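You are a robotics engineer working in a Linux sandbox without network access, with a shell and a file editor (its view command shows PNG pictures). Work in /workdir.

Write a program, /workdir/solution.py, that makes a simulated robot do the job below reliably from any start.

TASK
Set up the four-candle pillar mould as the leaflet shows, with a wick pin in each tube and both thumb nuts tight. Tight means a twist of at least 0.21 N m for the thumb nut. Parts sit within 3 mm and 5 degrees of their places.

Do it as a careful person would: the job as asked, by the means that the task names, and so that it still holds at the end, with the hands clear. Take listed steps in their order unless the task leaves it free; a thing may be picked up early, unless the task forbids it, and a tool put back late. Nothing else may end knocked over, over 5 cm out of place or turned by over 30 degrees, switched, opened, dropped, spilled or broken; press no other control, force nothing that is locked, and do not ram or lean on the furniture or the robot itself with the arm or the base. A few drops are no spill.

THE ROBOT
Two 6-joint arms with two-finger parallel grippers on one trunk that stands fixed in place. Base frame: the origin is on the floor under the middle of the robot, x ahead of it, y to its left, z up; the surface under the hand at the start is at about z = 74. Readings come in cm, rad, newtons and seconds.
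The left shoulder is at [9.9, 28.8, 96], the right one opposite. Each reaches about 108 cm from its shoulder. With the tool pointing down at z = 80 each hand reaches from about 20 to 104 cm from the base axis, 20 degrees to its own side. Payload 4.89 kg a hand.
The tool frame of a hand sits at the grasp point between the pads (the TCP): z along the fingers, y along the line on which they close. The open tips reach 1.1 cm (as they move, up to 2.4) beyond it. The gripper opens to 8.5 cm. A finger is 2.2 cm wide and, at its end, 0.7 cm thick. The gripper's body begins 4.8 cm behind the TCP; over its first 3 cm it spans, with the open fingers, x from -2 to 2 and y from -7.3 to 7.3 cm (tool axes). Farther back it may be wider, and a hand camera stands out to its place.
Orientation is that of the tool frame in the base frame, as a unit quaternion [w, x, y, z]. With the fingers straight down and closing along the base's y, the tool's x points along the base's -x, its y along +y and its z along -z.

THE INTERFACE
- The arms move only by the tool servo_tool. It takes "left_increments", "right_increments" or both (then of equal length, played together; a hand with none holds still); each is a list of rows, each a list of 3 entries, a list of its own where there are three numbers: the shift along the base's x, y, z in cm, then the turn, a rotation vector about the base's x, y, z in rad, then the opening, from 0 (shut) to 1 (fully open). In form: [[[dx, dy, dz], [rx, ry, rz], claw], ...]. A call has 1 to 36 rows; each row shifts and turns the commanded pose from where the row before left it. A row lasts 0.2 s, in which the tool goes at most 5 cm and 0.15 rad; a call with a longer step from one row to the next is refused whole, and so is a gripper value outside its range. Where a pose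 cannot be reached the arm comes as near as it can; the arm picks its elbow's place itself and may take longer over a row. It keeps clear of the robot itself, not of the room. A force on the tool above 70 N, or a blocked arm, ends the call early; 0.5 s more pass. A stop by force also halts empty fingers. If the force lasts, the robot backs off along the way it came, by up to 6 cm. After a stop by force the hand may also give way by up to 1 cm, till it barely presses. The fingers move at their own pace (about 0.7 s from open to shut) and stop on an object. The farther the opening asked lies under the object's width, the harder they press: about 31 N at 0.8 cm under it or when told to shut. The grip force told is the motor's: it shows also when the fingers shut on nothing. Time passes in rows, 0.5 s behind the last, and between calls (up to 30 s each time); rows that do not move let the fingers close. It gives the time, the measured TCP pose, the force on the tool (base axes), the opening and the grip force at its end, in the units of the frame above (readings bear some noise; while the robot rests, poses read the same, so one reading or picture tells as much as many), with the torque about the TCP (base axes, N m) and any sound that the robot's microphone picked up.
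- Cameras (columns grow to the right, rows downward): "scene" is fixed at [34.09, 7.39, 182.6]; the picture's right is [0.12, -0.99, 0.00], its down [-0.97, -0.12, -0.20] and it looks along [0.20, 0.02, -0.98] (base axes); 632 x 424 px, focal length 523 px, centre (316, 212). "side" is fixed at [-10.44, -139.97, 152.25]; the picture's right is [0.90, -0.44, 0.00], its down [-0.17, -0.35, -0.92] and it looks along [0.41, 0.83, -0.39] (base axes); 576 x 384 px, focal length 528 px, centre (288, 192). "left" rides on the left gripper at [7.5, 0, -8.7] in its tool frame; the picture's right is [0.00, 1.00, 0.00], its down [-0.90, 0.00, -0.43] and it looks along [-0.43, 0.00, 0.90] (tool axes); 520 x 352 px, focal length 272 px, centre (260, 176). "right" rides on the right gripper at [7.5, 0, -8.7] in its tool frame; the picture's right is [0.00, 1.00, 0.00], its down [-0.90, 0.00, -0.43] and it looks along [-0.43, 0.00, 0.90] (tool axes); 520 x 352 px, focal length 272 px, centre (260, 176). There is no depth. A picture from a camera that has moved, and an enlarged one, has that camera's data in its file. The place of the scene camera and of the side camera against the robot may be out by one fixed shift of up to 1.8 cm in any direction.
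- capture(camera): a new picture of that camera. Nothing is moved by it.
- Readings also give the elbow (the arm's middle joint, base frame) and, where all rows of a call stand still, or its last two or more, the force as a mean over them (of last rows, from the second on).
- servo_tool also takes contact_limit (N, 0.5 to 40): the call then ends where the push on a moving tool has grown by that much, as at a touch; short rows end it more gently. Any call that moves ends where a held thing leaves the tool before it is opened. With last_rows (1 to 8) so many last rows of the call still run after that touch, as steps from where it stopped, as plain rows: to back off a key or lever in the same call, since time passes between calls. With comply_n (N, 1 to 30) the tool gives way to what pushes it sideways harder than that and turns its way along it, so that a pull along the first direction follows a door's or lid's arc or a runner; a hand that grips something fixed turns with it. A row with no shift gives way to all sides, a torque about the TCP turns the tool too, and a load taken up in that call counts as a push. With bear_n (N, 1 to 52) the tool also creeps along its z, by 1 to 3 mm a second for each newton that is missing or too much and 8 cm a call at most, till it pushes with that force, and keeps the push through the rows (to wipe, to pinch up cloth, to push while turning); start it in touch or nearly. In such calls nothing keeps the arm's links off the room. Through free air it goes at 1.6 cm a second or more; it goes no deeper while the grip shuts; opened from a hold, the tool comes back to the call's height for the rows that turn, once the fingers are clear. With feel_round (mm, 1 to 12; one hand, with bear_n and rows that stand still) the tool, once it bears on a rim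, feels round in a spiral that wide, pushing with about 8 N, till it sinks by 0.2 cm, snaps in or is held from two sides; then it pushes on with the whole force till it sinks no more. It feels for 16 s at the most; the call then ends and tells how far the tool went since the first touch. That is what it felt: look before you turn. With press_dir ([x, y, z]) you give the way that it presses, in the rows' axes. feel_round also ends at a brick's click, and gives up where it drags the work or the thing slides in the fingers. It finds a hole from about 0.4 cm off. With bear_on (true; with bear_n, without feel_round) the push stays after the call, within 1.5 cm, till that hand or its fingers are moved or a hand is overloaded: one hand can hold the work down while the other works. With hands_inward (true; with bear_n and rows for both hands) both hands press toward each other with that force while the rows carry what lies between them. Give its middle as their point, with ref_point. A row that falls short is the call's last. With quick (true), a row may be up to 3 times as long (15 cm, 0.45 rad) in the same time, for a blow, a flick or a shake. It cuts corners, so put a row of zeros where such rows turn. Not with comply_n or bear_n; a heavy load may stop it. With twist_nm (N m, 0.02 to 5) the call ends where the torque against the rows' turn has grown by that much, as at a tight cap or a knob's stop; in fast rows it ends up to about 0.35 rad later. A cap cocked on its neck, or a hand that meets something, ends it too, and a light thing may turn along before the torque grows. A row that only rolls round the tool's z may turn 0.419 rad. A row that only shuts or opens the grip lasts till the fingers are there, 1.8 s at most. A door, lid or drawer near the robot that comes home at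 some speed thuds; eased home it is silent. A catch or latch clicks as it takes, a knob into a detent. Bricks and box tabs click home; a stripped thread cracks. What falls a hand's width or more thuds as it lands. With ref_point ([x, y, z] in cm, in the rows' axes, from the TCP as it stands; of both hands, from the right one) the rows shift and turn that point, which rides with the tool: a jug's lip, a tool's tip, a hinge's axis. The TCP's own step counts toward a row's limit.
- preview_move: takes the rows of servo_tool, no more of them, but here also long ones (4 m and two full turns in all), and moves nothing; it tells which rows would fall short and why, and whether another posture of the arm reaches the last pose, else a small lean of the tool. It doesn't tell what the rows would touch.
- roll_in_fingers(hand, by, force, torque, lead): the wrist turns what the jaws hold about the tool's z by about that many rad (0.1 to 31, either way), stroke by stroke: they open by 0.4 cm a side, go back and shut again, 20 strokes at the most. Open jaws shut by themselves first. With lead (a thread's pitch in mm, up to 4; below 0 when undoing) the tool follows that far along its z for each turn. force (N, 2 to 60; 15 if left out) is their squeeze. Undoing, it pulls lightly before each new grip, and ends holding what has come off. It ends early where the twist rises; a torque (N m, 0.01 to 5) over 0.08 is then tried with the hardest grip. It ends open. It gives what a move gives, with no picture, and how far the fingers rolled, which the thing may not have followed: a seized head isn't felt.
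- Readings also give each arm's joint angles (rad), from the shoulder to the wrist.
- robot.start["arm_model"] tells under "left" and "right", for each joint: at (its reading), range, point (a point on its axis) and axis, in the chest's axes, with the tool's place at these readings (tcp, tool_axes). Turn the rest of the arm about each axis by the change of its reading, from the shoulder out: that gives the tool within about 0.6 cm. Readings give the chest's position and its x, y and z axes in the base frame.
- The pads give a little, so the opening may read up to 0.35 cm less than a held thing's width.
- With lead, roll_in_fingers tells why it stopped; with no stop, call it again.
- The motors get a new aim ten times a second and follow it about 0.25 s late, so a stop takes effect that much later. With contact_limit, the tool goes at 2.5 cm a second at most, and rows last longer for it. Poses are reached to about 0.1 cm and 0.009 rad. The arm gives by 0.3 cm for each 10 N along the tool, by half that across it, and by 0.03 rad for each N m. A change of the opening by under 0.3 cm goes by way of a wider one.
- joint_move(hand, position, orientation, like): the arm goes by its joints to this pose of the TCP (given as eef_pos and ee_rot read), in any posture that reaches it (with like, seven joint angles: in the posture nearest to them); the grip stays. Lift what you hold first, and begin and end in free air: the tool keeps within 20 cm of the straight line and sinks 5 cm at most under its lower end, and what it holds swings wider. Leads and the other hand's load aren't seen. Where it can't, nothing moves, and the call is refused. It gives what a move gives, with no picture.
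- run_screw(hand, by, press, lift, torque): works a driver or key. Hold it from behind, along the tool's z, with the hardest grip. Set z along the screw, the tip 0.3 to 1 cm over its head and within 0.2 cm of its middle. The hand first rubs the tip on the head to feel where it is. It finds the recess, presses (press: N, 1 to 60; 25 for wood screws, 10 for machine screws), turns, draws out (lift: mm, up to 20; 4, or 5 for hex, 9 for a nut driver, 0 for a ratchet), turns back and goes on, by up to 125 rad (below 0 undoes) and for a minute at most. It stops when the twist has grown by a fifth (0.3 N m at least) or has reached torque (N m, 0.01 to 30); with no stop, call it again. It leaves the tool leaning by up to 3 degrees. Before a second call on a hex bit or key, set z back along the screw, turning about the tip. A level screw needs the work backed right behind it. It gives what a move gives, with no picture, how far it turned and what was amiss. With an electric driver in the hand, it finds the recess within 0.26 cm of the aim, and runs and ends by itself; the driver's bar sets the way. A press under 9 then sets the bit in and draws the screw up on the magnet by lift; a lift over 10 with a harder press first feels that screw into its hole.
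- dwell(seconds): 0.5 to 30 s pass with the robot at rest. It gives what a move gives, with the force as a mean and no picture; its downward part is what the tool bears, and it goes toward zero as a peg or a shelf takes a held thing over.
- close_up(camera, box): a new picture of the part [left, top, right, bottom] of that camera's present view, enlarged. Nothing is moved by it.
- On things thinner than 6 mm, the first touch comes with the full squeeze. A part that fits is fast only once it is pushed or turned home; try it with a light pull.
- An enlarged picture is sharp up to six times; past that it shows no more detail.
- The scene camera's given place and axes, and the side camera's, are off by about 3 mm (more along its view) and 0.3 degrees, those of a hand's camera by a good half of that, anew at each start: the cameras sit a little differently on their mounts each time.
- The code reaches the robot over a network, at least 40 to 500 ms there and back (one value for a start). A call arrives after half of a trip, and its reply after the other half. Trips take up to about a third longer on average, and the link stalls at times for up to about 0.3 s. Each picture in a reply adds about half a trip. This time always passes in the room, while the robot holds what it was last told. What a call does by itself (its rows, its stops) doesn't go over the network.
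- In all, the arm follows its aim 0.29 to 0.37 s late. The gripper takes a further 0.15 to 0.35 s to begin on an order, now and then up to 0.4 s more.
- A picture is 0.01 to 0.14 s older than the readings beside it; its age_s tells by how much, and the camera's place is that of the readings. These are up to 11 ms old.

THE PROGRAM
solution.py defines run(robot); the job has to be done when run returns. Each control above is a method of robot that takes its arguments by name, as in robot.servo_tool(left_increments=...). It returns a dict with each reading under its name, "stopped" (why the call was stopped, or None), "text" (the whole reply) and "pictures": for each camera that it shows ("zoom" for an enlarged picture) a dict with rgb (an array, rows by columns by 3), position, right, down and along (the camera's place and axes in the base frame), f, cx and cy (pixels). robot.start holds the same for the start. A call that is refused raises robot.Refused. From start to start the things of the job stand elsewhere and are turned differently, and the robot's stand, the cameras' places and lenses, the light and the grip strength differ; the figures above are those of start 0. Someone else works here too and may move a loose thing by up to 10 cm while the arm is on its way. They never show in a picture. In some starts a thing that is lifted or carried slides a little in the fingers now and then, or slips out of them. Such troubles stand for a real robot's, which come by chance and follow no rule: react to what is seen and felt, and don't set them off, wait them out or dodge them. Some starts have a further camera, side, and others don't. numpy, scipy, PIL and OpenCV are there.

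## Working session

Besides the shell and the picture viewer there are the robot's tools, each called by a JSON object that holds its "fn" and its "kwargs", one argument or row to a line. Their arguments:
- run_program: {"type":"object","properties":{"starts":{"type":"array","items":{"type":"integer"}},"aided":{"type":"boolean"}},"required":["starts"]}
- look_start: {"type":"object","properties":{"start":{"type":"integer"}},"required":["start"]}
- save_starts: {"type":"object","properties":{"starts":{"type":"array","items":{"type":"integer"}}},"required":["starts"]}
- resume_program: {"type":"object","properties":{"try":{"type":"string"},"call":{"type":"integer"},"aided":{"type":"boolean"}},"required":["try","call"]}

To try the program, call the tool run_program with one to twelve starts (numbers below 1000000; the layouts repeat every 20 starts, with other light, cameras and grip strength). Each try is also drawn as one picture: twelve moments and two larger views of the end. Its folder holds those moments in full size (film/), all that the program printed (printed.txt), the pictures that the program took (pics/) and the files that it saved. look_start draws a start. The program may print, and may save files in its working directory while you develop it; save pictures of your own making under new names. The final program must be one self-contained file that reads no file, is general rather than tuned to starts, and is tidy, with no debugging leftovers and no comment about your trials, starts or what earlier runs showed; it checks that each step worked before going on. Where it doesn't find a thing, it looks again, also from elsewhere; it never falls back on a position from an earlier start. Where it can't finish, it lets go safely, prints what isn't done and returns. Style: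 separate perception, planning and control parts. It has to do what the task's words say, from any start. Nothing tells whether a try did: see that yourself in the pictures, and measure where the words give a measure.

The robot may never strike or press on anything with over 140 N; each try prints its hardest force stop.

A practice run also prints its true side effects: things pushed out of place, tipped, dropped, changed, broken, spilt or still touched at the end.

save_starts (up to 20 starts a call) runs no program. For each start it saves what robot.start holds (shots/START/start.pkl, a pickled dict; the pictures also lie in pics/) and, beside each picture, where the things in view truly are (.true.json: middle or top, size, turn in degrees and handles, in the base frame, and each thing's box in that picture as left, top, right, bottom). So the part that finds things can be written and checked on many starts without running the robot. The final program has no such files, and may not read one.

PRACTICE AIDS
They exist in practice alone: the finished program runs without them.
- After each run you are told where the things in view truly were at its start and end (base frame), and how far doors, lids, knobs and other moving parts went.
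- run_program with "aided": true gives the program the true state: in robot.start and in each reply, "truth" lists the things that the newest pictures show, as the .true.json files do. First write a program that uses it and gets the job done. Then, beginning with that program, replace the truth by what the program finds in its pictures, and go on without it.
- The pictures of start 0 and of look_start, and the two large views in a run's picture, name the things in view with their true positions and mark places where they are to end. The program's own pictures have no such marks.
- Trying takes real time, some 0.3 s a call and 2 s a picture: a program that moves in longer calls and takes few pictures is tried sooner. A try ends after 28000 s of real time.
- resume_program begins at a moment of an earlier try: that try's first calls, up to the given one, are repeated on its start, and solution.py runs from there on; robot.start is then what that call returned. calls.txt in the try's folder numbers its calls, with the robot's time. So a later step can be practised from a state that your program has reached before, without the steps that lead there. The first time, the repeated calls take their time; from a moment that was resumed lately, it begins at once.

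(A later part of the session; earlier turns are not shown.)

{"fn": "run_program", "kwargs": {
  "starts": [1],
  "aided": true
}}

```text
start 1: the program ran to its end; ended at 104 s after 79 calls; force stops 0; side effects: none; picture: runs/005_start1/film.png
truly, at the start (base frame, cm): wick pin middle [63.0, 27.5, 80.6], turned -103.0 degrees; mould seal middle [70.5, 28.9, 75.0], turned -76.0 degrees; mould tube middle [86.9, -6.7, 78.5], turned 79.0 degrees; wick pin middle [62.1, 23.0, 80.6], turned -114.0 degrees; mould seal middle [80.7, 42.6, 75.0], turned -114.0 degrees; mould tube middle [79.3, -28.3, 78.5], turned -111.0 degrees; wick pin middle [62.4, 18.5, 80.6], turned -70.0 degrees; mould seal middle [79.9, 24.1, 75.0], turned -29.0 degrees; mould tube middle [56.9, -16.4, 78.5], turned 148.0 degrees; wick pin middle [59.0, 5.0, 80.6], turned -113.0 degrees; mould seal middle [54.9, -5.8, 75.0], turned 118.0 degrees; mould tube middle [68.7, -31.9, 78.5], turned 37.0 degrees; pouring trough middle [78.4, 0.7, 75.1], turned -85.0 degrees; spacer sleeve middle [52.2, 15.3, 75.0], turned 158.0 degrees; spacer sleeve middle [65.5, -20.6, 75.0], turned -56.0 degrees; thumb nut middle [48.2, -29.9, 74.8], turned 82.0 degrees
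truly, at the end (base frame, cm): wick pin middle [63.0, 27.5, 80.6], turned -103.0 degrees; mould seal middle [70.5, 28.9, 75.0], turned -76.0 degrees; mould tube middle [86.9, -6.7, 78.5], turned 79.0 degrees; wick pin middle [62.1, 23.0, 80.6], turned -114.0 degrees; mould seal middle [80.7, 42.6, 75.0], turned -114.0 degrees; mould tube middle [79.3, -28.3, 78.5], turned -111.0 degrees; wick pin middle [62.4, 18.5, 80.6], turned -70.0 degrees; mould seal middle [79.9, 24.1, 75.0], turned -29.0 degrees; mould tube middle [56.9, -16.4, 78.5], turned 148.0 degrees; wick pin middle [59.0, 5.0, 80.6], turned -113.0 degrees; mould seal middle [54.9, -5.8, 75.0], turned 118.0 degrees; mould tube middle [68.7, -31.9, 78.5], turned 37.0 degrees; pouring trough middle [78.4, 0.7, 75.1], turned -85.0 degrees; spacer sleeve middle [52.2, 15.3, 75.0], turned 158.0 degrees; spacer sleeve middle [65.5, -20.6, 75.0], turned -56.0 degrees; thumb nut middle [48.2, -29.9, 74.8], turned 82.0 degrees
.3   2.92] None
step 0 -0.1 t 78.9 err [-0.21 -0.02 -0.07] [-0.004  0.002  0.006] cmd-err [11.51  7.39  2.85] None
step 0 -0.1 t 79.9 err [-0.21 -0.03 -0.06] [-0.002  0.002  0.006] cmd-err [11.61  7.38  2.86] None
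step 0 0.2 t 81.0 err [-0.1  -0.08 -0.07] [-0.002  0.002  0.006] cmd-err [11.52  7.33  2.85] None
step 1 0.05 t 82.0 err [-0.08  0.03 -0.07] [-0.004  0.002  0.006] cmd-err [11.54  7.39  2.85] None
step 1 0.05 t 83.1 err [-0.17  0.04  0.02] [-0.004  0.002  0.006] cmd-err [11.45  7.35  2.94] None
step 1 0.05 t 84.1 err [-0.08  0.14  0.  ] [-0.004  0.002  0.006] cmd-err [11.54  7.4   2.92] None
step 1 0.05 t 85.2 err [-0.08  0.14  0.  ] [-0.004  0.002  0.006] cmd-err [11.54  7.35  2.92] None
step 1 -0.05 t 86.2 err [-0.15  0.18 -0.01] [-0.004  0.002  0.006] cmd-err [11.47  7.44  2.91] None
step 1 -0.05 t 87.2 err [-0.15  0.17 -0.02] [-0.002  0.002  0.006] cmd-err [11.47  7.48  2.9 ] None
step 1 -0.05 t 88.3 err [-0.15  0.17 -0.01] [-0.002  0.002  0.006] cmd-err [11.47  7.53  2.91] None
step 1 -0.05 t 89.3 err [-0.06  0.12 -0.01] [-0.002  0.002  0.006] cmd-err [11.56  7.53  2.91] None
step 1 -0.1 t 90.4 err [-0.11  0.03 -0.02] [-0.002  0.002  0.006] cmd-err [11.51  7.54  2.9 ] None
step 1 -0.1 t 91.4 err [-0.04 -0.12 -0.01] [-0.002  0.002  0.006] cmd-err [11.58  7.49  2.91] None
step 1 0.2 t 92.5 err [-0.03  0.   -0.01] [-0.004  0.002  0.006] cmd-err [11.59  7.41  2.91] None
step 2 0.05 t 93.5 err [-0.1   0.04 -0.02] [-0.004  0.002  0.006] cmd-err [11.52  7.45  2.85] None
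step 2 0.05 t 94.6 err [-0.11  0.03  0.1 ] [-0.002  0.002  0.006] cmd-err [11.51  7.44  2.92] None
step 2 0.05 t 95.6 err [-0.02 -0.01  0.1 ] [-0.002  0.002  0.006] cmd-err [11.6   7.4   2.87] None
step 2 0.05 t 96.7 err [-0.02 -0.02  0.2 ] [-0.002  0.002  0.006] cmd-err [11.6   7.39  2.92] None
step 2 -0.05 t 97.7 err [-0.02 -0.02  0.1 ] [-0.004  0.002  0.006] cmd-err [11.6   7.39  2.87] None
step 2 -0.05 t 98.8 err [-0.02 -0.02  0.11] [-0.002  0.002  0.006] cmd-err [11.6   7.39  2.93] None
step 2 -0.05 t 99.8 err [-0.01 -0.01 -0.01] [-0.002  0.002  0.006] cmd-err [11.61  7.4   2.86] None
step 2 -0.05 t 100.9 err [-0.01 -0.01  0.  ] [-0.002  0.002  0.006] cmd-err [11.61  7.4   2.92] None
step 2 -0.1 t 101.9 err [-0.06 -0.12 -0.09] [-0.002  0.002  0.006] cmd-err [11.56  7.29  2.93] None
step 2 -0.1 t 102.9 err [-0.06 -0.1  -0.19] [-0.004  0.002  0.006] cmd-err [11.56  7.31  2.93] None
step 2 0.2 t 104.0 err [-0.17 -0.07 -0.1 ] [-0.004  0.002  0.006] cmd-err [11.45  7.34  2.82] None
```

```bash
cd /workdir; cat runs/$(ls runs | tail -1)/printed.txt
```

```text
go t 3.9 err [-0.12  0.03 -0.08] [-0.002  0.     0.   ] cmd-err [-0.12  0.03 -0.08] None
  dwell t 5.2 err [-0.11 -0.02 -0.08] [0. 0. 0.] cmd-err [-0.11 -0.02 -0.08] None
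  fix t 6.2 err [0.02 0.02 0.03] [0. 0. 0.] cmd-err [-0.09  0.   -0.05] None
  fix t 7.3 err [ 0.11 -0.02  0.  ] [0. 0. 0.] cmd-err [ 0.02 -0.02 -0.05] None
['stopped', 'text', 'taken', 'truth', 'pictures']
go t 10.0 err [ 0.11 -0.04  0.12] [ 0.003  0.002 -0.004] cmd-err [ 0.11 -0.04  0.12] None
  dwell t 11.3 err [ 0.09 -0.02  0.11] [ 0.003  0.002 -0.004] cmd-err [ 0.09 -0.02  0.11] None
  fix t 12.3 err [-0.07 -0.06 -0.02] [-0.001 -0.005  0.004] cmd-err [ 0.02 -0.08  0.09] None
  fix t 13.4 err [-0.01  0.03 -0.11] [-0.005  0.004  0.004] cmd-err [ 0.01 -0.04 -0.02] None
['stopped', 'text', 'taken', 'truth', 'pictures']
go t 17.5 err [-0.12  0.08 -0.01] [-0.004  0.005 -0.003] cmd-err [-0.12  0.08 -0.01] None
  dwell t 18.8 err [-0.1   0.07  0.01] [-0.003  0.002 -0.002] cmd-err [-0.1   0.07  0.01] None
  fix t 19.9 err [-0.02  0.03  0.06] [ 0.004 -0.    -0.002] cmd-err [-0.12  0.1   0.07] None
  fix t 20.9 err [-0.03  0.03  0.05] [ 0.004 -0.    -0.002] cmd-err [-0.15  0.12  0.12] None
['stopped', 'text', 'taken', 'truth', 'pictures']
go t 23.6 err [-0.03  0.08  0.01] [-0.002 -0.001  0.002] cmd-err [-0.03  0.08  0.01] None
  dwell t 24.9 err [-0.02  0.08  0.  ] [-0.004  0.001 -0.001] cmd-err [-0.02  0.08  0.  ] None
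  fix t 26.0 err [0.07 0.02 0.02] [ 0.004 -0.003 -0.001] cmd-err [0.05 0.1  0.02] None
  fix t 27.1 err [-0.07 -0.03  0.02] [-0.004  0.001 -0.001] cmd-err [-0.02  0.07  0.04] None
['stopped', 'text', 'taken', 'truth', 'pictures']
go t 29.5 err [-0.23  0.06  0.15] [-0.002 -0.001  0.   ] cmd-err [-0.23  0.06  0.15] None
  dwell t 30.8 err [-0.25  0.1   0.16] [-0.002  0.001  0.   ] cmd-err [-0.25  0.1   0.16] None
  fix t 31.8 err [0.1  0.08 0.08] [-0.002 -0.001  0.   ] cmd-err [-0.15  0.18  0.24] None
  fix t 32.9 err [ 0.06 -0.13 -0.11] [ 0.004 -0.001  0.001] cmd-err [-0.09  0.05  0.14] None
['stopped', 'text', 'taken', 'truth', 'pictures']
go t 36.6 err [0.03 0.03 0.11] [-0.    -0.     0.003] cmd-err [0.03 0.03 0.11] None
  dwell t 37.9 err [0.04 0.04 0.11] [ 0.001 -0.002  0.002] cmd-err [0.04 0.04 0.11] None
  fix t 38.9 err [-0.09 -0.    0.1 ] [ 0.001 -0.002  0.002] cmd-err [-0.05  0.04  0.21] None
  fix t 40.0 err [ 0.01 -0.04  0.03] [-0.    -0.     0.002] cmd-err [-0.04 -0.01  0.24] None
['stopped', 'text', 'taken', 'truth', 'pictures']
go t 43.7 err [-0.07 -1.45  0.04] [ 0.    -0.006 -1.058] cmd-err [-0.07 -1.45  0.04] None
  dwell t 45.0 err [-0.07 -1.46  0.04] [ 0.    -0.006 -1.058] cmd-err [-0.07 -1.46  0.04] None
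  fix t 46.1 err [-0.15 -1.43  0.05] [ 0.    -0.006 -1.058] cmd-err [-0.22 -2.89  0.09] None
  fix t 47.1 err [-0.1  -1.31  0.06] [ 0.    -0.006 -1.058] cmd-err [-0.32 -4.19  0.15] None
['stopped', 'text', 'taken', 'truth', 'pictures']
go t 48.4 err [11.49  7.09  2.8 ] [-0.979 -0.446  2.767] cmd-err [11.49  7.09  2.8 ] None
  dwell t 49.7 err [11.5   7.1   2.79] [-0.979 -0.446  2.767] cmd-err [11.5   7.1   2.79] None
  fix t 55.0 err [ 0.03  0.3  -0.02] [ 0.003 -0.004  0.001] cmd-err [11.54  7.41  2.77] None
  fix t 56.0 err [ 0.01 -0.02 -0.03] [ 0.002 -0.002  0.003] cmd-err [11.55  7.39  2.74] None
['stopped', 'text', 'taken', 'truth', 'pictures']
go t 60.8 err [11.47  7.29  2.92] [0.462 0.104 2.933] cmd-err [11.47  7.29  2.92] None
  dwell t 62.0 err [11.48  7.27  2.91] [0.462 0.101 2.932] cmd-err [11.48  7.27  2.91] None
  fix t 67.3 err [ 0.03  0.15 -0.04] [ 0.006 -0.002 -0.004] cmd-err [11.51  7.42  2.87] None
  fix t 68.4 err [ 0.13  0.01 -0.02] [-0.002  0.002 -0.002] cmd-err [11.64  7.43  2.85] None
  fix t 69.4 err [-0.02 -0.02  0.07] [-0.002  0.002  0.008] cmd-err [11.62  7.41  2.92] None
step 0 0.05 t 70.5 err [0.01 0.01 0.  ] [-0.004  0.002  0.006] cmd-err [11.58  7.42  2.92] None
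step 0 0.05 t 71.5 err [0.01 0.01 0.  ] [-0.002  0.002  0.006] cmd-err [11.53  7.42  2.92] None
step 0 0.05 t 72.6 err [ 0.12 -0.04  0.02] [-0.002  0.002  0.006] cmd-err [11.59  7.37  2.94] None
step 0 0.05 t 73.6 err [ 0.11 -0.04  0.02] [-0.002  0.002  0.006] cmd-err [11.53  7.37  2.94] None
step 0 -0.05 t 74.7 err [-0.04 -0.11 -0.01] [-0.002  0.002  0.006] cmd-err [11.43  7.3   2.91] None
step 0 -0.05 t 75.7 err [-0.04 -0.11  0.  ] [-0.002  0.002  0.006] cmd-err [11.48  7.3   2.92] None
step 0 -0.05 t 76.8 err [-0.04 -0.11 -0.01] [-0.002  0.002  0.006] cmd-err [11.53  7.3   2.91] None
step 0 -0.05 t 77.8 err [-0.04 -0.11  0.  ] [-0.002  0.002  0.006] cmd-err [11.58  7.3   2.92] None
step 0 -0.1 t 78.9 err [-0.21 -0.02 -0.07] [-0.004  0.002  0.006] cmd-err [11.51  7.39  2.85] None
step 0 -0.1 t 79.9 err [-0.21 -0.03 -0.06] [-0.002  0.002  0.006] cmd-err [11.61  7.38  2.86] None
step 0 0.2 t 81.0 err [-0.1  -0.08 -0.07] [-0.002  0.002  0.006] cmd-err [11.52  7.33  2.85] None
step 1 0.05 t 82.0 err [-0.08  0.03 -0.07] [-0.004  0.002  0.006] cmd-err [11.54  7.39  2.85] None
step 1 0.05 t 83.1 err [-0.17  0.04  0.02] [-0.004  0.002  0.006] cmd-err [11.45  7.35  2.94] None
step 1 0.05 t 84.1 err [-0.08  0.14  0.  ] [-0.004  0.002  0.006] cmd-err [11.54  7.4   2.92] None
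step 1 0.05 t 85.2 err [-0.08  0.14  0.  ] [-0.004  0.002  0.006] cmd-err [11.54  7.35  2.92] None
step 1 -0.05 t 86.2 err [-0.15  0.18 -0.01] [-0.004  0.002  0.006] cmd-err [11.47  7.44  2.91] None
step 1 -0.05 t 87.2 err [-0.15  0.17 -0.02] [-0.002  0.002  0.006] cmd-err [11.47  7.48  2.9 ] None
step 1 -0.05 t 88.3 err [-0.15  0.17 -0.01] [-0.002  0.002  0.006] cmd-err [11.47  7.53  2.91] None
step 1 -0.05 t 89.3 err [-0.06  0.12 -0.01] [-0.002  0.002  0.006] cmd-err [11.56  7.53  2.91] None
step 1 -0.1 t 90.4 err [-0.11  0.03 -0.02] [-0.002  0.002  0.006] cmd-err [11.51  7.54  2.9 ] None
step 1 -0.1 t 91.4 err [-0.04 -0.12 -0.01] [-0.002  0.002  0.006] cmd-err [11.58  7.49  2.91] None
step 1 0.2 t 92.5 err [-0.03  0.   -0.01] [-0.004  0.002  0.006] cmd-err [11.59  7.41  2.91] None
step 2 0.05 t 93.5 err [-0.1   0.04 -0.02] [-0.004  0.002  0.006] cmd-err [11.52  7.45  2.85] None
step 2 0.05 t 94.6 err [-0.11  0.03  0.1 ] [-0.002  0.002  0.006] cmd-err [11.51  7.44  2.92] None
step 2 0.05 t 95.6 err [-0.02 -0.01  0.1 ] [-0.002  0.002  0.006] cmd-err [11.6   7.4   2.87] None
step 2 0.05 t 96.7 err [-0.02 -0.02  0.2 ] [-0.002  0.002  0.006] cmd-err [11.6   7.39  2.92] None
step 2 -0.05 t 97.7 err [-0.02 -0.02  0.1 ] [-0.004  0.002  0.006] cmd-err [11.6   7.39  2.87] None
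step 2 -0.05 t 98.8 err [-0.02 -0.02  0.11] [-0.002  0.002  0.006] cmd-err [11.6   7.39  2.93] None
step 2 -0.05 t 99.8 err [-0.01 -0.01 -0.01] [-0.002  0.002  0.006] cmd-err [11.61  7.4   2.86] None
step 2 -0.05 t 100.9 err [-0.01 -0.01  0.  ] [-0.002  0.002  0.006] cmd-err [11.61  7.4   2.92] None
step 2 -0.1 t 101.9 err [-0.06 -0.12 -0.09] [-0.002  0.002  0.006] cmd-err [11.56  7.29  2.93] None
step 2 -0.1 t 102.9 err [-0.06 -0.1  -0.19] [-0.004  0.002  0.006] cmd-err [11.56  7.31  2.93] None
step 2 0.2 t 104.0 err [-0.17 -0.07 -0.1 ] [-0.004  0.002  0.006] cmd-err [11.45  7.34  2.82] None
```

```bash
cd /workdir; cat > dev/lib.py <<'E'
import numpy as np, pickle, cv2, json
from scipy.spatial.transform import Rotation as Rot
from scipy import ndimage as ndi
from scipy.optimize import least_squares
from PIL import Image
def proj(c,P):
    d=np.asarray(P,float)-c['position']; z=d@c['along']
    return np.stack([c['cx']+c['f']*(d@c['right'])/z, c['cy']+c['f']*(d@c['down'])/z],-1)
def ray(c,u):
    u=np.asarray(u,float)
    return np.asarray(c['along'])+(u[...,:1]-c['cx'])/c['f']*np.asarray(c['right'])+(u[...,1:]-c['cy'])/c['f']*np.asarray(c['down'])
def onz(c,u,z):
    r=ray(c,u); return c['position']+r*((z-c['position'][2])/r[...,2:3])
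def tri(cs,us):
    A=np.zeros((3,3)); b=np.zeros(3)
    for c,u in zip(cs,us):
        r=ray(c,u); r/=np.linalg.norm(r); M=np.eye(3)-np.outer(r,r); A+=M; b+=M@c['position']
    return np.linalg.solve(A,b)
def loadpic(base):
    c=json.load(open(base+'.json')); c={k:(np.array(v) if isinstance(v,list) else v) for k,v in c.items()}
    c['rgb']=np.array(Image.open(base+'.png').convert('RGB')); return c
def tile(ims,cols):
    h=max(i.shape[0] for i in ims); w=max(i.shape[1] for i in ims); rows=(len(ims)+cols-1)//cols
    M=np.zeros((rows*h,cols*w,3),np.uint8)
    for k,i in enumerate(ims): M[k//cols*h:k//cols*h+i.shape[0],k%cols*w:k%cols*w+i.shape[1]]=i
    return M
E
cd dev; python3 - <<'E'
from lib import *
S=pickle.load(open('../runs/005_start1/shots.pkl','rb'))
Image.fromarray(tile([s[1]['rgb'] for s in S[:6]],3)).save('m.png')
for h,c,r in S:
    q=r['right_ee_rot']; R=Rot.from_quat([q[1],q[2],q[3],q[0]])
    print(R.inv().apply(c['position']-r['right_eef_pos']).round(3), R.inv().apply([c['right'],c['down'],c['along']]).round(4).tolist())
print(S[0][2].keys())
E
```

```text
[ 7.56  0.1  -8.78] [[0.001, 1.0, -0.0011], [-0.9031, 0.0005, -0.4294], [-0.4294, 0.0014, 0.9031]]
[ 7.436  0.009 -8.784] [[0.0014, 1.0, -0.0026], [-0.9029, 0.0002, -0.4298], [-0.4298, 0.003, 0.9029]]
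[ 7.564e+00  3.000e-03 -8.732e+00] [[0.002, 1.0, -0.0008], [-0.9032, 0.0015, -0.4291], [-0.4291, 0.0016, 0.9032]]
[ 7.529  0.081 -8.75 ] [[0.0, 1.0, -0.0023], [-0.9031, -0.001, -0.4295], [-0.4295, 0.0021, 0.9031]]
[ 7.584  0.032 -8.736] [[0.003, 1.0, -0.002], [-0.9026, 0.002, -0.4304], [-0.4305, 0.0031, 0.9026]]
[ 7.458  0.039 -8.746] [[0.0018, 1.0, 0.0004], [-0.9017, 0.0019, -0.4325], [-0.4324, 0.0003, 0.9016]]
[ 7.495 -0.049 -8.731] [[0.0004, 1.0, 0.0018], [-0.9026, 0.0011, -0.4307], [-0.4306, -0.0015, 0.9025]]
[ 7.493  0.088 -8.714] [[-0.0001, 1.0, 0.0002], [-0.9024, -0.0, -0.4309], [-0.4309, -0.0002, 0.9023]]
dict_keys(['stopped', 'text', 't', 'left_eef_pos', 'left_ee_rot', 'left_ft_force', 'left_wrist_torque', 'left_finger_gap', 'left_grasp_force', 'left_joint angles', 'left_elbow', 'right_eef_pos', 'right_ee_rot', 'right_ft_force', 'right_wrist_torque', 'right_finger_gap', 'right_grasp_force', 'right_joint angles', 'right_elbow', "right joints allow a turn about the tool's z of", 'chest position', 'chest axes', 'truth'])
```

View /workdir/dev/m.png

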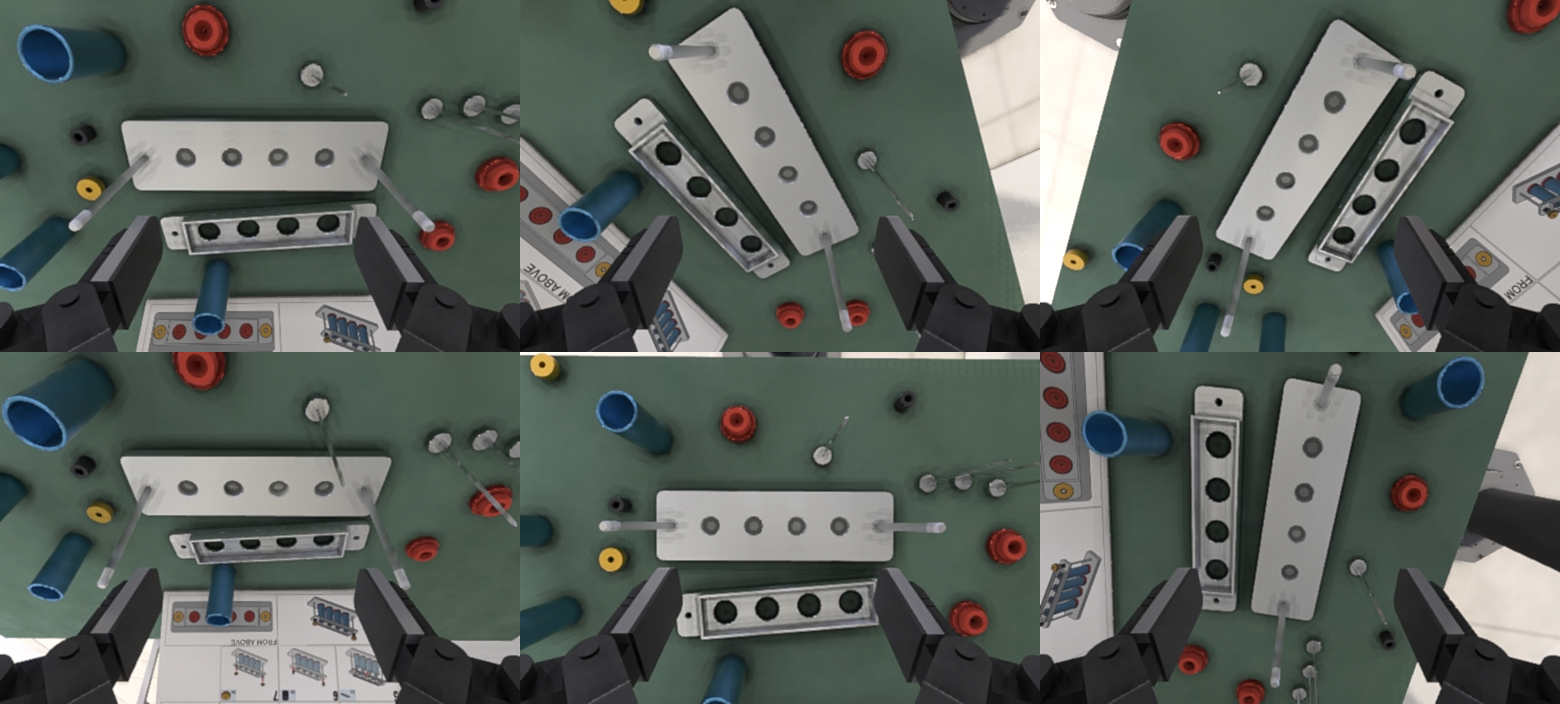

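```bash
cd /workdir/dev; cat >> lib.py <<'E'
def edges(img,uv,nrm,reach,step=0.25,sig=0.7):
    """offset along nrm of strongest falling edge (bright inside -> dark outside)"""
    t=np.arange(-reach,reach+1e-6,step)
    P=uv[:,None,:]+t[None,:,None]*nrm[:,None,:]-0.5
    prof=ndi.map_coordinates(img,[P[...,1],P[...,0]],order=1,mode='nearest')
    g=-ndi.gaussian_filter1d(prof,sig/step,axis=1,order=1,mode='nearest')/step
    k=np.clip(g.argmax(1),1,len(t)-2); i=np.arange(len(uv))
    a,b,c=g[i,k-1],g[i,k],g[i,k+1]
    off=t[k]+step*np.clip(0.5*(a-c)/np.minimum(a-2*b+c,-1e-9),-1,1)
    h,w=img.shape
    ok=(uv[:,0]>2)&(uv[:,1]>2)&(uv[:,0]<w-2)&(uv[:,1]<h-2)&(np.abs(off)<reach-0.3)
    return off,b*ok
def corr(c,d):
    """camera with mount error d (3 shift, 3 rot; camera axes)"""
    A=np.array([c['right'],c['down'],c['along']]).T
    B=A@Rot.from_rotvec(d[3:]).as_matrix()
    o=dict(c); o['position']=c['position']+A@d[:3]; o['right'],o['down'],o['along']=B.T
    return o
E
python3 - <<'E'
from lib import *
S=pickle.load(open('../runs/005_start1/shots.pkl','rb'))
C=[s[1] for s in S]
off=lambda k,u:(u[0]-520*(k%3),u[1]-352*(k//3))
def T(pts): return tri([C[k] for k in pts],[off(k,u) for k,u in pts.items()]).round(2)
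print('stud R top',T({0:(75,226),1:(656,51),2:(1227,331),3:(103,584),4:(604,526),5:(1275,683)}))
print('stud L top',T({0:(428,226),1:(846,326),2:(1408,71),3:(406,584),4:(940,527),5:(1336,369)}))
print('rec',T({0:(185,157),1:(738,92),2:(1265,213),3:(188,488),4:(710,526),5:(1289,572)}),T({0:(324,157),1:(808,208),2:(1334,102),3:(323,488),4:(839,526),5:(1312,447)}))
print(onz(C[0],[[122,121],[388,121],[133,190],[377,190]],75.3))
def model(p):
    x,y,a,z,L,W,pitch,r=p
    P=[];N=[]
    s=np.linspace(-1,1,40)
    for sg in (1,-1):
        P+= [np.c_[s*(L/2-1),0*s+sg*W/2]]; N+=[np.c_[0*s,0*s+sg]]
        P+= [np.c_[0*s[::3]+sg*L/2,s[::3]*(W/2-1)]]; N+=[np.c_[0*s[::3]+sg,0*s[::3]]]
    th=np.linspace(0,2*np.pi,24,endpoint=False); u=np.c_[np.cos(th),np.sin(th)]
    for i in range(4): P+=[u*r+[(i-1.5)*pitch,0]]; N+=[-u]
    P=np.vstack(P);N=np.vstack(N); R=np.array([[np.cos(a),-np.sin(a)],[np.sin(a),np.cos(a)]])
    return np.c_[P@R.T+[x,y],np.full(len(P),z)],np.c_[N@R.T,np.zeros(len(P))]
p=np.r_[69,-0.6,np.pi/2,75.3,29,8.2,5.2,1.2,np.zeros(6)]
G=[c['rgb'].astype(float).min(2) for c in C]
for reach in (7,5,3,2,2):
    obs=[]
    for c,g in zip(C,G):
        cc=corr(c,p[8:]); P,N=model(p[:8]); uv=proj(cc,P); tg=proj(cc,P+0.01*np.cross([0,0,1],N))-uv
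        n=np.c_[tg[:,1],-tg[:,0]]; n/=np.linalg.norm(n,axis=1)[:,None]; n*=np.sign(((proj(cc,P+0.01*N)-uv)*n).sum(1))[:,None]
        o,s=edges(g,uv,n,reach); ok=s>8
        obs.append((ok,uv+o[:,None]*n,n))
    def res(p): 
        P,N=model(p[:8]); return np.concatenate([((proj(corr(c,p[8:]),P)-e)*n).sum(1)[ok] for c,(ok,e,n) in zip(C,obs)])
    f=least_squares(res,p,loss='cauchy',f_scale=0.3); p=f.x
    print(p.round(4),np.median(abs(f.fun)),len(f.fun))
print(np.sqrt(np.diag(np.linalg.inv(f.jac.T@f.jac)))*0.3)
np.save('cal1.npy',p)
E
```

```text
stud R top [65.42 -7.9  96.49]
stud L top [64.73  3.51 97.58]
rec [65.91 -5.42 84.45] [66.61  3.29 80.78]
[[ 63.48831496 -15.7527051   75.3       ]
 [ 63.46679159  13.89296724  75.3       ]
 [ 72.2127417  -16.26902081  75.3       ]
 [ 72.20034242  14.29071635  75.3       ]]
[ 6.76829e+01 -9.00200e-01  1.57340e+00  7.55038e+01  2.98177e+01
  9.32160e+00  5.42350e+00  7.14000e-01  7.08000e-02  1.33500e-01
  1.03400e-01  8.00000e-04 -7.00000e-04 -4.40000e-03] 0.3045719202934611 916
[ 6.79185e+01 -9.13200e-01  1.57380e+00  7.56385e+01  2.95110e+01
  8.68230e+00  5.36250e+00  1.09270e+00  8.60000e-03  2.00900e-01
  3.82300e-01  1.80000e-03  1.30000e-03 -4.90000e-03] 0.171299621996592 1583
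[ 6.79406e+01 -9.13400e-01  1.57420e+00  7.56621e+01  2.94681e+01
  8.63270e+00  5.35270e+00  1.13630e+00  3.03000e-02  1.00200e-01
  4.08800e-01 -1.20000e-03  7.00000e-04 -5.30000e-03] 0.1680760899309191 1606
[ 6.79406e+01 -9.13500e-01  1.57420e+00  7.56609e+01  2.94723e+01
  8.63390e+00  5.35320e+00  1.13590e+00  2.81000e-02  1.01200e-01
  4.05500e-01 -1.10000e-03  7.00000e-04 -5.20000e-03] 0.16573628911069965 1606
[ 6.79406e+01 -9.13500e-01  1.57420e+00  7.56609e+01  2.94721e+01
  8.63390e+00  5.35310e+00  1.13590e+00  2.81000e-02  1.01300e-01
  4.05600e-01 -1.10000e-03  7.00000e-04 -5.20000e-03] 0.16574886944489592 1606
[0.00237282 0.00310657 0.00084188 0.0194167  0.08581032 0.02544075
 0.01586845 0.00394582 0.0229793  0.02678917 0.07900942 0.00077941
 0.00068644 0.00073611]
```

```bash
cd /workdir; cat > dev/ctl.py <<'E'
import numpy as np, pickle
from scipy.spatial.transform import Rotation as Rot
D=Rot.from_quat([0,1,0,0]); Z=[0,0,0]
def ori(yaw=0,tilt=0,roll=0): return Rot.from_euler('z',yaw,degrees=True)*Rot.from_euler('y',tilt,degrees=True)*Rot.from_euler('x',roll,degrees=True)*D
class B:
    def __init__(s,robot):
        s.robot=robot; s.r=robot.start; s.g={h:min(1,s.r[h+'_finger_gap']/8.5) for h in ('left','right')}; s.shots={}
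        s.cmd={h:s.pose(h) for h in s.g}
    def pose(s,h):
        q=s.r[h+'_ee_rot']; return np.array(s.r[h+'_eef_pos']), Rot.from_quat([q[1],q[2],q[3],q[0]])
    def say(s,h,tag=''):
        r=s.r; print(tag,'t',r['t'],r[h+'_eef_pos'],'F',r[h+'_ft_force'],'T',r[h+'_wrist_torque'],'gap',r[h+'_finger_gap'],r[h+'_grasp_force'],r['stopped'],[l for l in r['text'].split('\n') if not l.startswith(('left','right','chest','t:'))])
    def rows(s,h,rows,**k):
        s.r=s.robot.servo_tool(**{h+'_increments':rows},**k)
        p,R=s.cmd[h]
        for d,w,g in rows: p=p+d; R=Rot.from_rotvec(w)*R
        m=s.pose(h)
        s.cmd[h]=m if s.r['stopped'] or np.linalg.norm(p-m[0])>0.6 or k.get('bear_n') or k.get('comply_n') else (p,R)
    def raw(s,h,p,R=None,g=None,step=4,tail=2,**k):
        if g is not None: s.g[h]=g
        p0,R0=s.cmd[h]; R=R0 if R is None else R
        d=np.array(p)-p0; w=(R*R0.inv()).as_rotvec()
        n=int(max(1,np.ceil(np.linalg.norm(d)/step),np.ceil(np.linalg.norm(w)/.14)))
        s.rows(h,[[list(d/n),list(w/n),s.g[h]]]*n+[[Z,Z,s.g[h]]]*tail,**k)
    def by(s,h,d,**k): s.raw(h,s.cmd[h][0]+d,**k)
    def go(s,h,p,R,g=None,tol=0.06,it=4,step=4):
        p=np.array(p,float); s.raw(h,p,R,g,step)
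        for i in range(it):
            p1,R1=s.pose(h)
            if np.linalg.norm((p-p1)[:2])<tol and abs(p[2]-p1[2])<0.15: break
            s.raw(h,s.cmd[h][0]+0.8*(p-p1),tail=1)
    def grip(s,h,g): s.g[h]=g; s.rows(h,[[Z,Z,g]])
    def cam(s,h):
        p,R=s.pose(h); a=R.apply([[0,1,0],[-.902,0,-.4317],[-.4317,0,.902]])
        return dict(position=p+R.apply([7.5,0,-8.73]),right=a[0],down=a[1],along=a[2],f=271.7,cx=260,cy=176)
    def keep(s,name,pic,h):
        pic=dict(pic); pic['r']={k:v for k,v in s.r.items() if k not in('pictures',)}; pic['h']=h; s.shots[name]=pic
        pickle.dump(s.shots,open('shots.pkl','wb'))
    def shot(s,h,name): s.keep(name,s.robot.capture(camera=h)['pictures'][h],h)
    def zoom(s,h,P,half,name):
        c=s.cam(h) if h in s.g else s.robot.start['pictures'].get(h) or s.fixed[h]
        d=np.array(P)-c['position']; z=d@c['along']; u=np.array([c['cx']+c['f']*(d@c['right'])/z,c['cy']+c['f']*(d@c['down'])/z])
        W,H=2*c['cx'],2*c['cy']; k=min(6,max(1,H/2/(half*c['f']/z))); w,hh=W/k/2,H/k/2
        u=np.clip(u,[w,hh],[W-w,H-hh])
        s.keep(name,s.robot.close_up(camera=h,box=[float(u[0]-w),float(u[1]-hh),float(u[0]+w),float(u[1]+hh)])['pictures']['zoom'],h)
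    def aim(s,h,C,dist,R,**k):
        cam=np.array(C)-R.apply([-.4317,0,.902])*dist; s.go(h,cam-R.apply([7.5,0,-8.73]),R,it=0,**k)
E
cat > dev/exp.py <<'E'
def run(robot):
    b=B(robot); h='right'
    b.raw('left',[55,50,110])
    C=np.array([67.95,-0.9,75.5])
    i=0
    for yaw,tilt,dist,off in ((0,0,50,(0,0,0)),(0,25,30,(0,0,0)),(0,25,30,(0,8,0)),(0,25,30,(0,-8,0)),(0,-20,42,(0,0,0)),(70,0,36,(0,0,0)),(0,25,42,(0,0,0)),(-90,0,36,(0,0,0)),(-90,25,32,(0,0,0))):
        b.aim(h,C+off,dist,ori(yaw,tilt)); 
        b.zoom(h,C+[3,0,0],13,f'base{i}')
        if i in (0,4,5,7):
            for s in (-1,1): b.zoom(h,C+[0,s*12.7,15],1.5,f'stud{i}{s}')
        if i in (1,4,7):
            b.zoom(h,[78.4,-9,75],4.5,f'tr{i}'); b.zoom(h,C+[0,2.7,0],2,f'rec{i}')
        i+=1
    b.raw(h,[52,-5,105],ori())
    # finger reach against the table
    for g in (1,0.7,0.55,0.4,0.25,0):
        b.go(h,[62,-42,90],ori(),g,it=0); b.go(h,[62,-42,77.2],ori(),g)
        b.by(h,[0,0,-2.6],step=0.1,contact_limit=3); b.say(h,f'table {g}')
    b.raw(h,[62,-42,100]); b.raw(h,[65,-1,100]); b.go(h,[65,-1,78.8],ori(90)); b.by(h,[0,0,-2],step=0.1,contact_limit=3); b.say(h,f'base')
    b.raw(h,[65,-1,100])
E
cat > dev/mk.sh <<'E'
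#!/bin/bash
cd /workdir; cat dev/ctl.py dev/exp.py > solution.py
E
chmod +x dev/mk.sh; dev/mk.sh
```

```text
(no output)
```

{"fn": "run_program", "kwargs": {
  "starts": [1],
  "aided": true
}}

```text
start 1: the program ran to its end; ended at 121 s after 74 calls; force stops 0; side effects: none; picture: runs/006_start1/film.png
truly, at the start (base frame, cm): wick pin middle [63.0, 27.5, 80.6], turned -103.0 degrees; mould seal middle [70.5, 28.9, 75.0], turned -76.0 degrees; mould tube middle [86.9, -6.7, 78.5], turned 79.0 degrees; wick pin middle [62.1, 23.0, 80.6], turned -114.0 degrees; mould seal middle [80.7, 42.6, 75.0], turned -114.0 degrees; mould tube middle [79.3, -28.3, 78.5], turned -111.0 degrees; wick pin middle [62.4, 18.5, 80.6], turned -70.0 degrees; mould seal middle [79.9, 24.1, 75.0], turned -29.0 degrees; mould tube middle [56.9, -16.4, 78.5], turned 148.0 degrees; wick pin middle [59.0, 5.0, 80.6], turned -113.0 degrees; mould seal middle [54.9, -5.8, 75.0], turned 118.0 degrees; mould tube middle [68.7, -31.9, 78.5], turned 37.0 degrees; pouring trough middle [78.4, 0.7, 75.1], turned -85.0 degrees; spacer sleeve middle [52.2, 15.3, 75.0], turned 158.0 degrees; spacer sleeve middle [65.5, -20.6, 75.0], turned -56.0 degrees; thumb nut middle [48.2, -29.9, 74.8], turned 82.0 degrees
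truly, at the end (base frame, cm): wick pin middle [63.0, 27.5, 80.6], turned -103.0 degrees; mould seal middle [70.5, 28.9, 75.0], turned -76.0 degrees; mould tube middle [86.9, -6.7, 78.5], turned 79.0 degrees; wick pin middle [62.1, 23.0, 80.6], turned -114.0 degrees; mould seal middle [80.7, 42.6, 75.0], turned -114.0 degrees; mould tube middle [79.3, -28.3, 78.5], turned -111.0 degrees; wick pin middle [62.4, 18.5, 80.6], turned -70.0 degrees; mould seal middle [79.9, 24.1, 75.0], turned -29.0 degrees; mould tube middle [56.9, -16.4, 78.5], turned 148.0 degrees; wick pin middle [59.0, 5.0, 80.6], turned -113.0 degrees; mould seal middle [54.9, -5.8, 75.0], turned 118.0 degrees; mould tube middle [68.7, -31.9, 78.5], turned 37.0 degrees; pouring trough middle [78.4, 0.7, 75.1], turned -85.0 degrees; spacer sleeve middle [52.2, 15.3, 75.0], turned 158.0 degrees; spacer sleeve middle [65.5, -20.6, 75.0], turned -56.0 degrees; thumb nut middle [48.2, -29.9, 74.8], turned 82.0 degrees
] F [-0.6, 0.0, 0.8] T [0.02, 0.03, -0.02] gap 6.02 0.3 stopped in row 17 (right hand): the force on the tool changed by as much as was asked; the commanded pose now lies on the row's line, as far along as the tool got ["stopped in row 17 (right hand): the force on the tool changed by as much as was asked; the commanded pose now lies on the row's line, as far along as the tool got"]
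table 0.55 t 74.7 [62.02, -42.1, 76.14] F [0.3, -1.0, 0.5] T [0.0, -0.01, 0.0] gap 4.7 0.1 stopped in row 16 (right hand): the force on the tool changed by as much as was asked; the commanded pose now lies on the row's line, as far along as the tool got ["stopped in row 16 (right hand): the force on the tool changed by as much as was asked; the commanded pose now lies on the row's line, as far along as the tool got"]
table 0.4 t 86.6 [62.13, -42.14, 76.32] F [0.0, 0.5, -0.6] T [-0.01, 0.02, 0.02] gap 3.42 0.1 stopped in row 11 (right hand): the force on the tool changed by as much as was asked; the commanded pose now lies on the row's line, as far along as the tool got ["stopped in row 11 (right hand): the force on the tool changed by as much as was asked; the commanded pose now lies on the row's line, as far along as the tool got"]
table 0.25 t 97.3 [62.05, -41.87, 76.42] F [-0.4, -0.4, 0.4] T [0.0, -0.04, 0.01] gap 2.12 0.0 stopped in row 11 (right hand): the force on the tool changed by as much as was asked; the commanded pose now lies on the row's line, as far along as the tool got ["stopped in row 11 (right hand): the force on the tool changed by as much as was asked; the commanded pose now lies on the row's line, as far along as the tool got"]
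table 0 t 105.9 [62.1, -41.95, 76.39] F [-0.2, -0.2, 0.5] T [-0.01, -0.01, 0.01] gap 0.0 16.8 stopped in row 13 (right hand): the force on the tool changed by as much as was asked; the commanded pose now lies on the row's line, as far along as the tool got ["stopped in row 13 (right hand): the force on the tool changed by as much as was asked; the commanded pose now lies on the row's line, as far along as the tool got"]
base t 118.2 [64.92, -1.07, 77.98] F [0.1, -0.6, 0.7] T [-0.02, -0.03, 0.02] gap 0.0 12.0 stopped in row 10 (right hand): the force on the tool changed by as much as was asked; the commanded pose now lies on the row's line, as far along as the tool got ["stopped in row 10 (right hand): the force on the tool changed by as much as was asked; the commanded pose now lies on the row's line, as far along as the tool got"]
```

```bash
cd /workdir/dev; cut -c1-70 ../runs/006_start1/printed.txt; python3 - <<'E'
from lib import *
S=pickle.load(open('../runs/006_start1/shots.pkl','rb'))
print(list(S))
im=tile([S[k]['rgb'] for k in ['stud0-1','stud41','stud7-1','rec1','rec4','rec7','tr1','tr4','tr7']],3)
Image.fromarray(im).resize((1248,845)).save('m.png')
C=[S[f'base{i}'] for i in range(9)]
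def model(p):
    x,y,a,z,L,W,pitch,r=p
    P=[];N=[]
    s=np.linspace(-1,1,40)
    for sg in (1,-1):
        P+= [np.c_[s*(L/2-1),0*s+sg*W/2]]; N+=[np.c_[0*s,0*s+sg]]
        P+= [np.c_[0*s[::3]+sg*L/2,s[::3]*(W/2-1)]]; N+=[np.c_[0*s[::3]+sg,0*s[::3]]]
    th=np.linspace(0,2*np.pi,24,endpoint=False); u=np.c_[np.cos(th),np.sin(th)]
    for i in range(4): P+=[u*r+[(i-1.5)*pitch,0]]; N+=[-u]
    P=np.vstack(P);N=np.vstack(N); R=np.array([[np.cos(a),-np.sin(a)],[np.sin(a),np.cos(a)]])
    return np.c_[P@R.T+[x,y],np.full(len(P),z)],np.c_[N@R.T,np.zeros(len(P))]
p=np.load('cal1.npy')
G=[c['rgb'].astype(float).min(2) for c in C]
for reach in (4,3,2,2):
    obs=[]
    for c,g in zip(C,G):
        cc=corr(c,p[8:]); P,N=model(p[:8]); uv=proj(cc,P); tg=proj(cc,P+0.01*np.cross([0,0,1],N))-uv
        n=np.c_[tg[:,1],-tg[:,0]]; n/=np.linalg.norm(n,axis=1)[:,None]; n*=np.sign(((proj(cc,P+0.01*N)-uv)*n).sum(1))[:,None]
        o,s=edges(g,uv,n,reach); ok=s>8
        obs.append((ok,uv+o[:,None]*n,n))
    def res(p): 
        P,N=model(p[:8]); return np.concatenate([((proj(corr(c,p[8:]),P)-e)*n).sum(1)[ok] for c,(ok,e,n) in zip(C,obs)])
    f=least_squares(res,p,loss='cauchy',f_scale=0.3); p=f.x
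np.set_printoptions(suppress=True,linewidth=200)
print(p.round(4),np.median(abs(f.fun)),len(f.fun))
print((np.sqrt(np.diag(np.linalg.inv(f.jac.T@f.jac)))*0.3).round(4))
np.save('cal2.npy',p)
E
```

```text
table 1 t 52.3 [62.09, -42.06, 75.06] F [0.8, -0.2, 1.4] T [0.01, 0.0,
table 0.7 t 61.8 [62.11, -42.08, 75.88] F [-0.6, 0.0, 0.8] T [0.02, 0.
table 0.55 t 74.7 [62.02, -42.1, 76.14] F [0.3, -1.0, 0.5] T [0.0, -0.
table 0.4 t 86.6 [62.13, -42.14, 76.32] F [0.0, 0.5, -0.6] T [-0.01, 0
table 0.25 t 97.3 [62.05, -41.87, 76.42] F [-0.4, -0.4, 0.4] T [0.0, -
table 0 t 105.9 [62.1, -41.95, 76.39] F [-0.2, -0.2, 0.5] T [-0.01, -0
base t 118.2 [64.92, -1.07, 77.98] F [0.1, -0.6, 0.7] T [-0.02, -0.03,
['base0', 'stud0-1', 'stud01', 'base1', 'tr1', 'rec1', 'base2', 'base3', 'base4', 'stud4-1', 'stud41', 'tr4', 'rec4', 'base5', 'stud5-1', 'stud51', 'base6', 'base7', 'stud7-1', 'stud71', 'tr7', 'rec7', 'base8']
[67.9394 -0.907   1.5714 75.5695 29.6405  8.6501  5.3743  1.1398  0.1303  0.0069  0.2755 -0.0033 -0.0023 -0.0024] 0.25601201051501316 1732
[0.0024 0.0026 0.0004 0.0086 0.0135 0.0044 0.0028 0.0019 0.0092 0.0087 0.0162 0.0002 0.0003 0.0003]
```

View /workdir/dev/m.png

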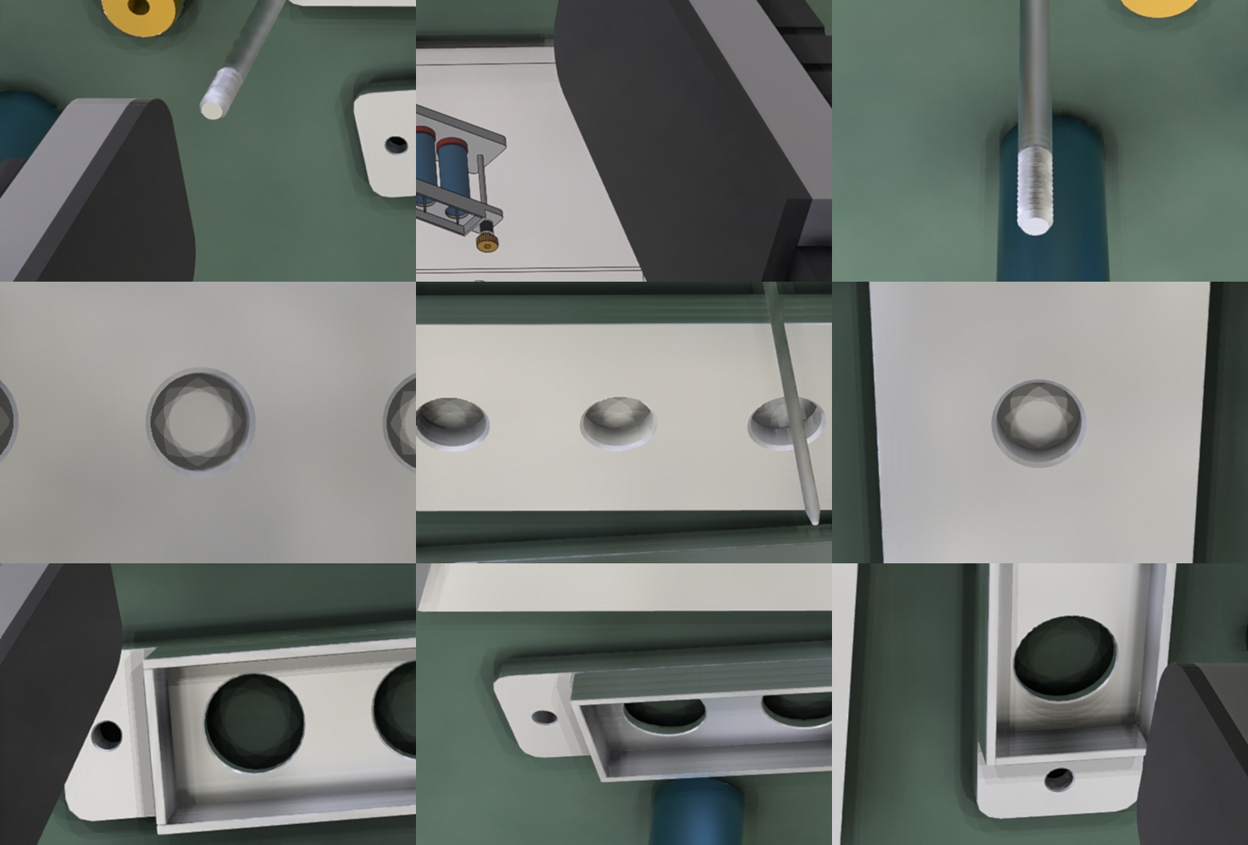

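```bash
cd /workdir/dev; cat > calt.py <<'E'
from lib import *
np.set_printoptions(suppress=True,linewidth=200,precision=3)
S=pickle.load(open('../runs/006_start1/shots.pkl','rb'))
S5=[s[1] for s in pickle.load(open('../runs/005_start1/shots.pkl','rb'))]
def model(p):
    x,y,a,z,L,W,pitch,r=p
    P=[];N=[];K=[]
    s=np.linspace(-1,1,60)
    for sg in (1,-1):
        P+= [np.c_[s*(L/2-1),0*s+sg*W/2]]; N+=[np.c_[0*s,0*s+sg]]
        P+= [np.c_[0*s[::3]+sg*L/2,s[::3]*(W/2-1)]]; N+=[np.c_[0*s[::3]+sg,0*s[::3]]]
    th=np.linspace(0,2*np.pi,24,endpoint=False); u=np.c_[np.cos(th),np.sin(th)]
    for i in range(4): P+=[u*r+[(i-1.5)*pitch,0]]; N+=[-u]
    K=np.concatenate([np.full(len(q),i) for i,q in enumerate(P)])
    P=np.vstack(P);N=np.vstack(N); R=np.array([[np.cos(a),-np.sin(a)],[np.sin(a),np.cos(a)]])
    return np.c_[P@R.T+[x,y],np.full(len(P),z)],np.c_[N@R.T,np.zeros(len(P))],K
for C in (S5,[S[f'base{i}'] for i in range(9)]):
  p=np.load('cal2.npy')
  G=[c['rgb'].astype(float).min(2) for c in C]
  for reach in (4,3,2,2):
    obs=[]
    for c,g in zip(C,G):
        cc=corr(c,p[8:]); P,N,K=model(p[:8]); uv=proj(cc,P); tg=proj(cc,P+0.01*np.cross([0,0,1],N))-uv
        n=np.c_[tg[:,1],-tg[:,0]]; n/=np.linalg.norm(n,axis=1)[:,None]; n*=np.sign(((proj(cc,P+0.01*N)-uv)*n).sum(1))[:,None]
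        o,s=edges(g,uv,n,reach); ok=(s>8)&(K<4)
        obs.append((ok,uv+o[:,None]*n,n,s,o))
    def res(p): 
        P,N,K=model(p[:8]); return np.concatenate([((proj(corr(c,p[8:]),P)-e)*n).sum(1)[ok] for c,(ok,e,n,s,o) in zip(C,obs)])
    f=least_squares(res,p,loss='cauchy',f_scale=0.3); p=f.x
  print(p,np.median(abs(f.fun)))
  for c,(ok,e,n,s,o) in zip(C,obs):
    print(c['f'],c['cx'],c['cy'],np.array([np.median(o[(K==k)&(s>8)]) if ((K==k)&(s>8)).any() else 9 for k in range(8)]),np.array([np.std(o[(K==k)&(s>8)]) if ((K==k)&(s>8)).any() else 9 for k in range(4)]))
E
python3 calt.py
```

```text
[   67.94     -0.907     1.574    75.704    29.361     8.605  1424.505 -1051.648     0.023     0.041     0.488    -0.003     0.001    -0.005] 0.10425272439171704
271.7 260.0 176.0 [-0.073 -0.005 -0.248 -0.149  9.     9.     9.     9.   ] [0.131 0.157 0.103 0.291]
271.7 260.0 176.0 [0.035 0.087 0.093 0.038 9.    9.    9.    9.   ] [0.189 0.064 0.07  0.095]
271.7 260.0 176.0 [-0.107 -0.079  0.065 -0.049  9.     9.     9.     9.   ] [0.162 0.071 0.048 0.121]
271.7 260.0 176.0 [-0.002 -0.024 -0.083 -0.042  9.     9.     9.     9.   ] [0.16  0.098 0.18  0.218]
271.7 260.0 176.0 [ 0.078 -0.109 -0.045  0.038  9.     9.     9.     9.   ] [0.117 0.103 0.136 0.082]
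271.7 260.0 176.0 [ 0.061  0.273 -0.001 -0.288  9.     9.     9.     9.   ] [0.099 0.112 0.112 0.123]
271.7 260.0 176.0 [0.021 0.079 0.04  0.011 9.    9.    9.    9.   ] [0.088 0.303 0.131 0.099]
271.7 260.0 176.0 [ 0.021 -0.055  0.031  0.306  9.     9.     9.     9.   ] [0.169 0.342 0.135 0.103]
[   67.935    -0.911     1.571    75.615    29.594     8.638  2580.517 -1127.987     0.105    -0.025     0.281    -0.004    -0.002    -0.002] 0.13640599958287364
694.0 259.1 138.7 [-0.151 -0.185 -0.06   0.069  9.     9.     9.     9.   ] [0.155 0.332 0.131 0.125]
406.9 260.9 137.2 [ 0.048  0.087 -0.034 -0.027  9.     9.     9.     9.   ] [0.146 0.086 0.136 0.107]
405.9 333.7 139.4 [-0.106 -0.087  0.047  0.1    9.     9.     9.     9.   ] [0.141 0.128 0.157 0.127]
407.2 152.0 135.2 [-0.011 -0.072 -0.076  0.059  9.     9.     9.     9.   ] [0.157 0.092 0.219 0.12 ]
600.9 261.4 142.7 [-0.009  0.252  0.023 -0.397  9.     9.     9.     9.   ] [0.232 0.08  0.202 0.073]
493.8 302.3 161.5 [0.207 0.167 0.129 9.    9.    9.    9.    9.   ] [0.183 0.074 0.195 9.   ]
559.2 263.3 138.9 [ 0.076 -0.09   0.055  0.219  9.     9.     9.     9.   ] [0.122 0.104 0.102 0.058]
486.6 217.1 174.1 [-0.184  9.     0.158 -0.313  9.     9.     9.     9.   ] [0.09  9.    0.104 0.109]
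431.5 220.9 175.5 [ 0.214  9.    -0.249  9.     9.     9.     9.     9.   ] [0.152 9.    0.113 9.   ]
```

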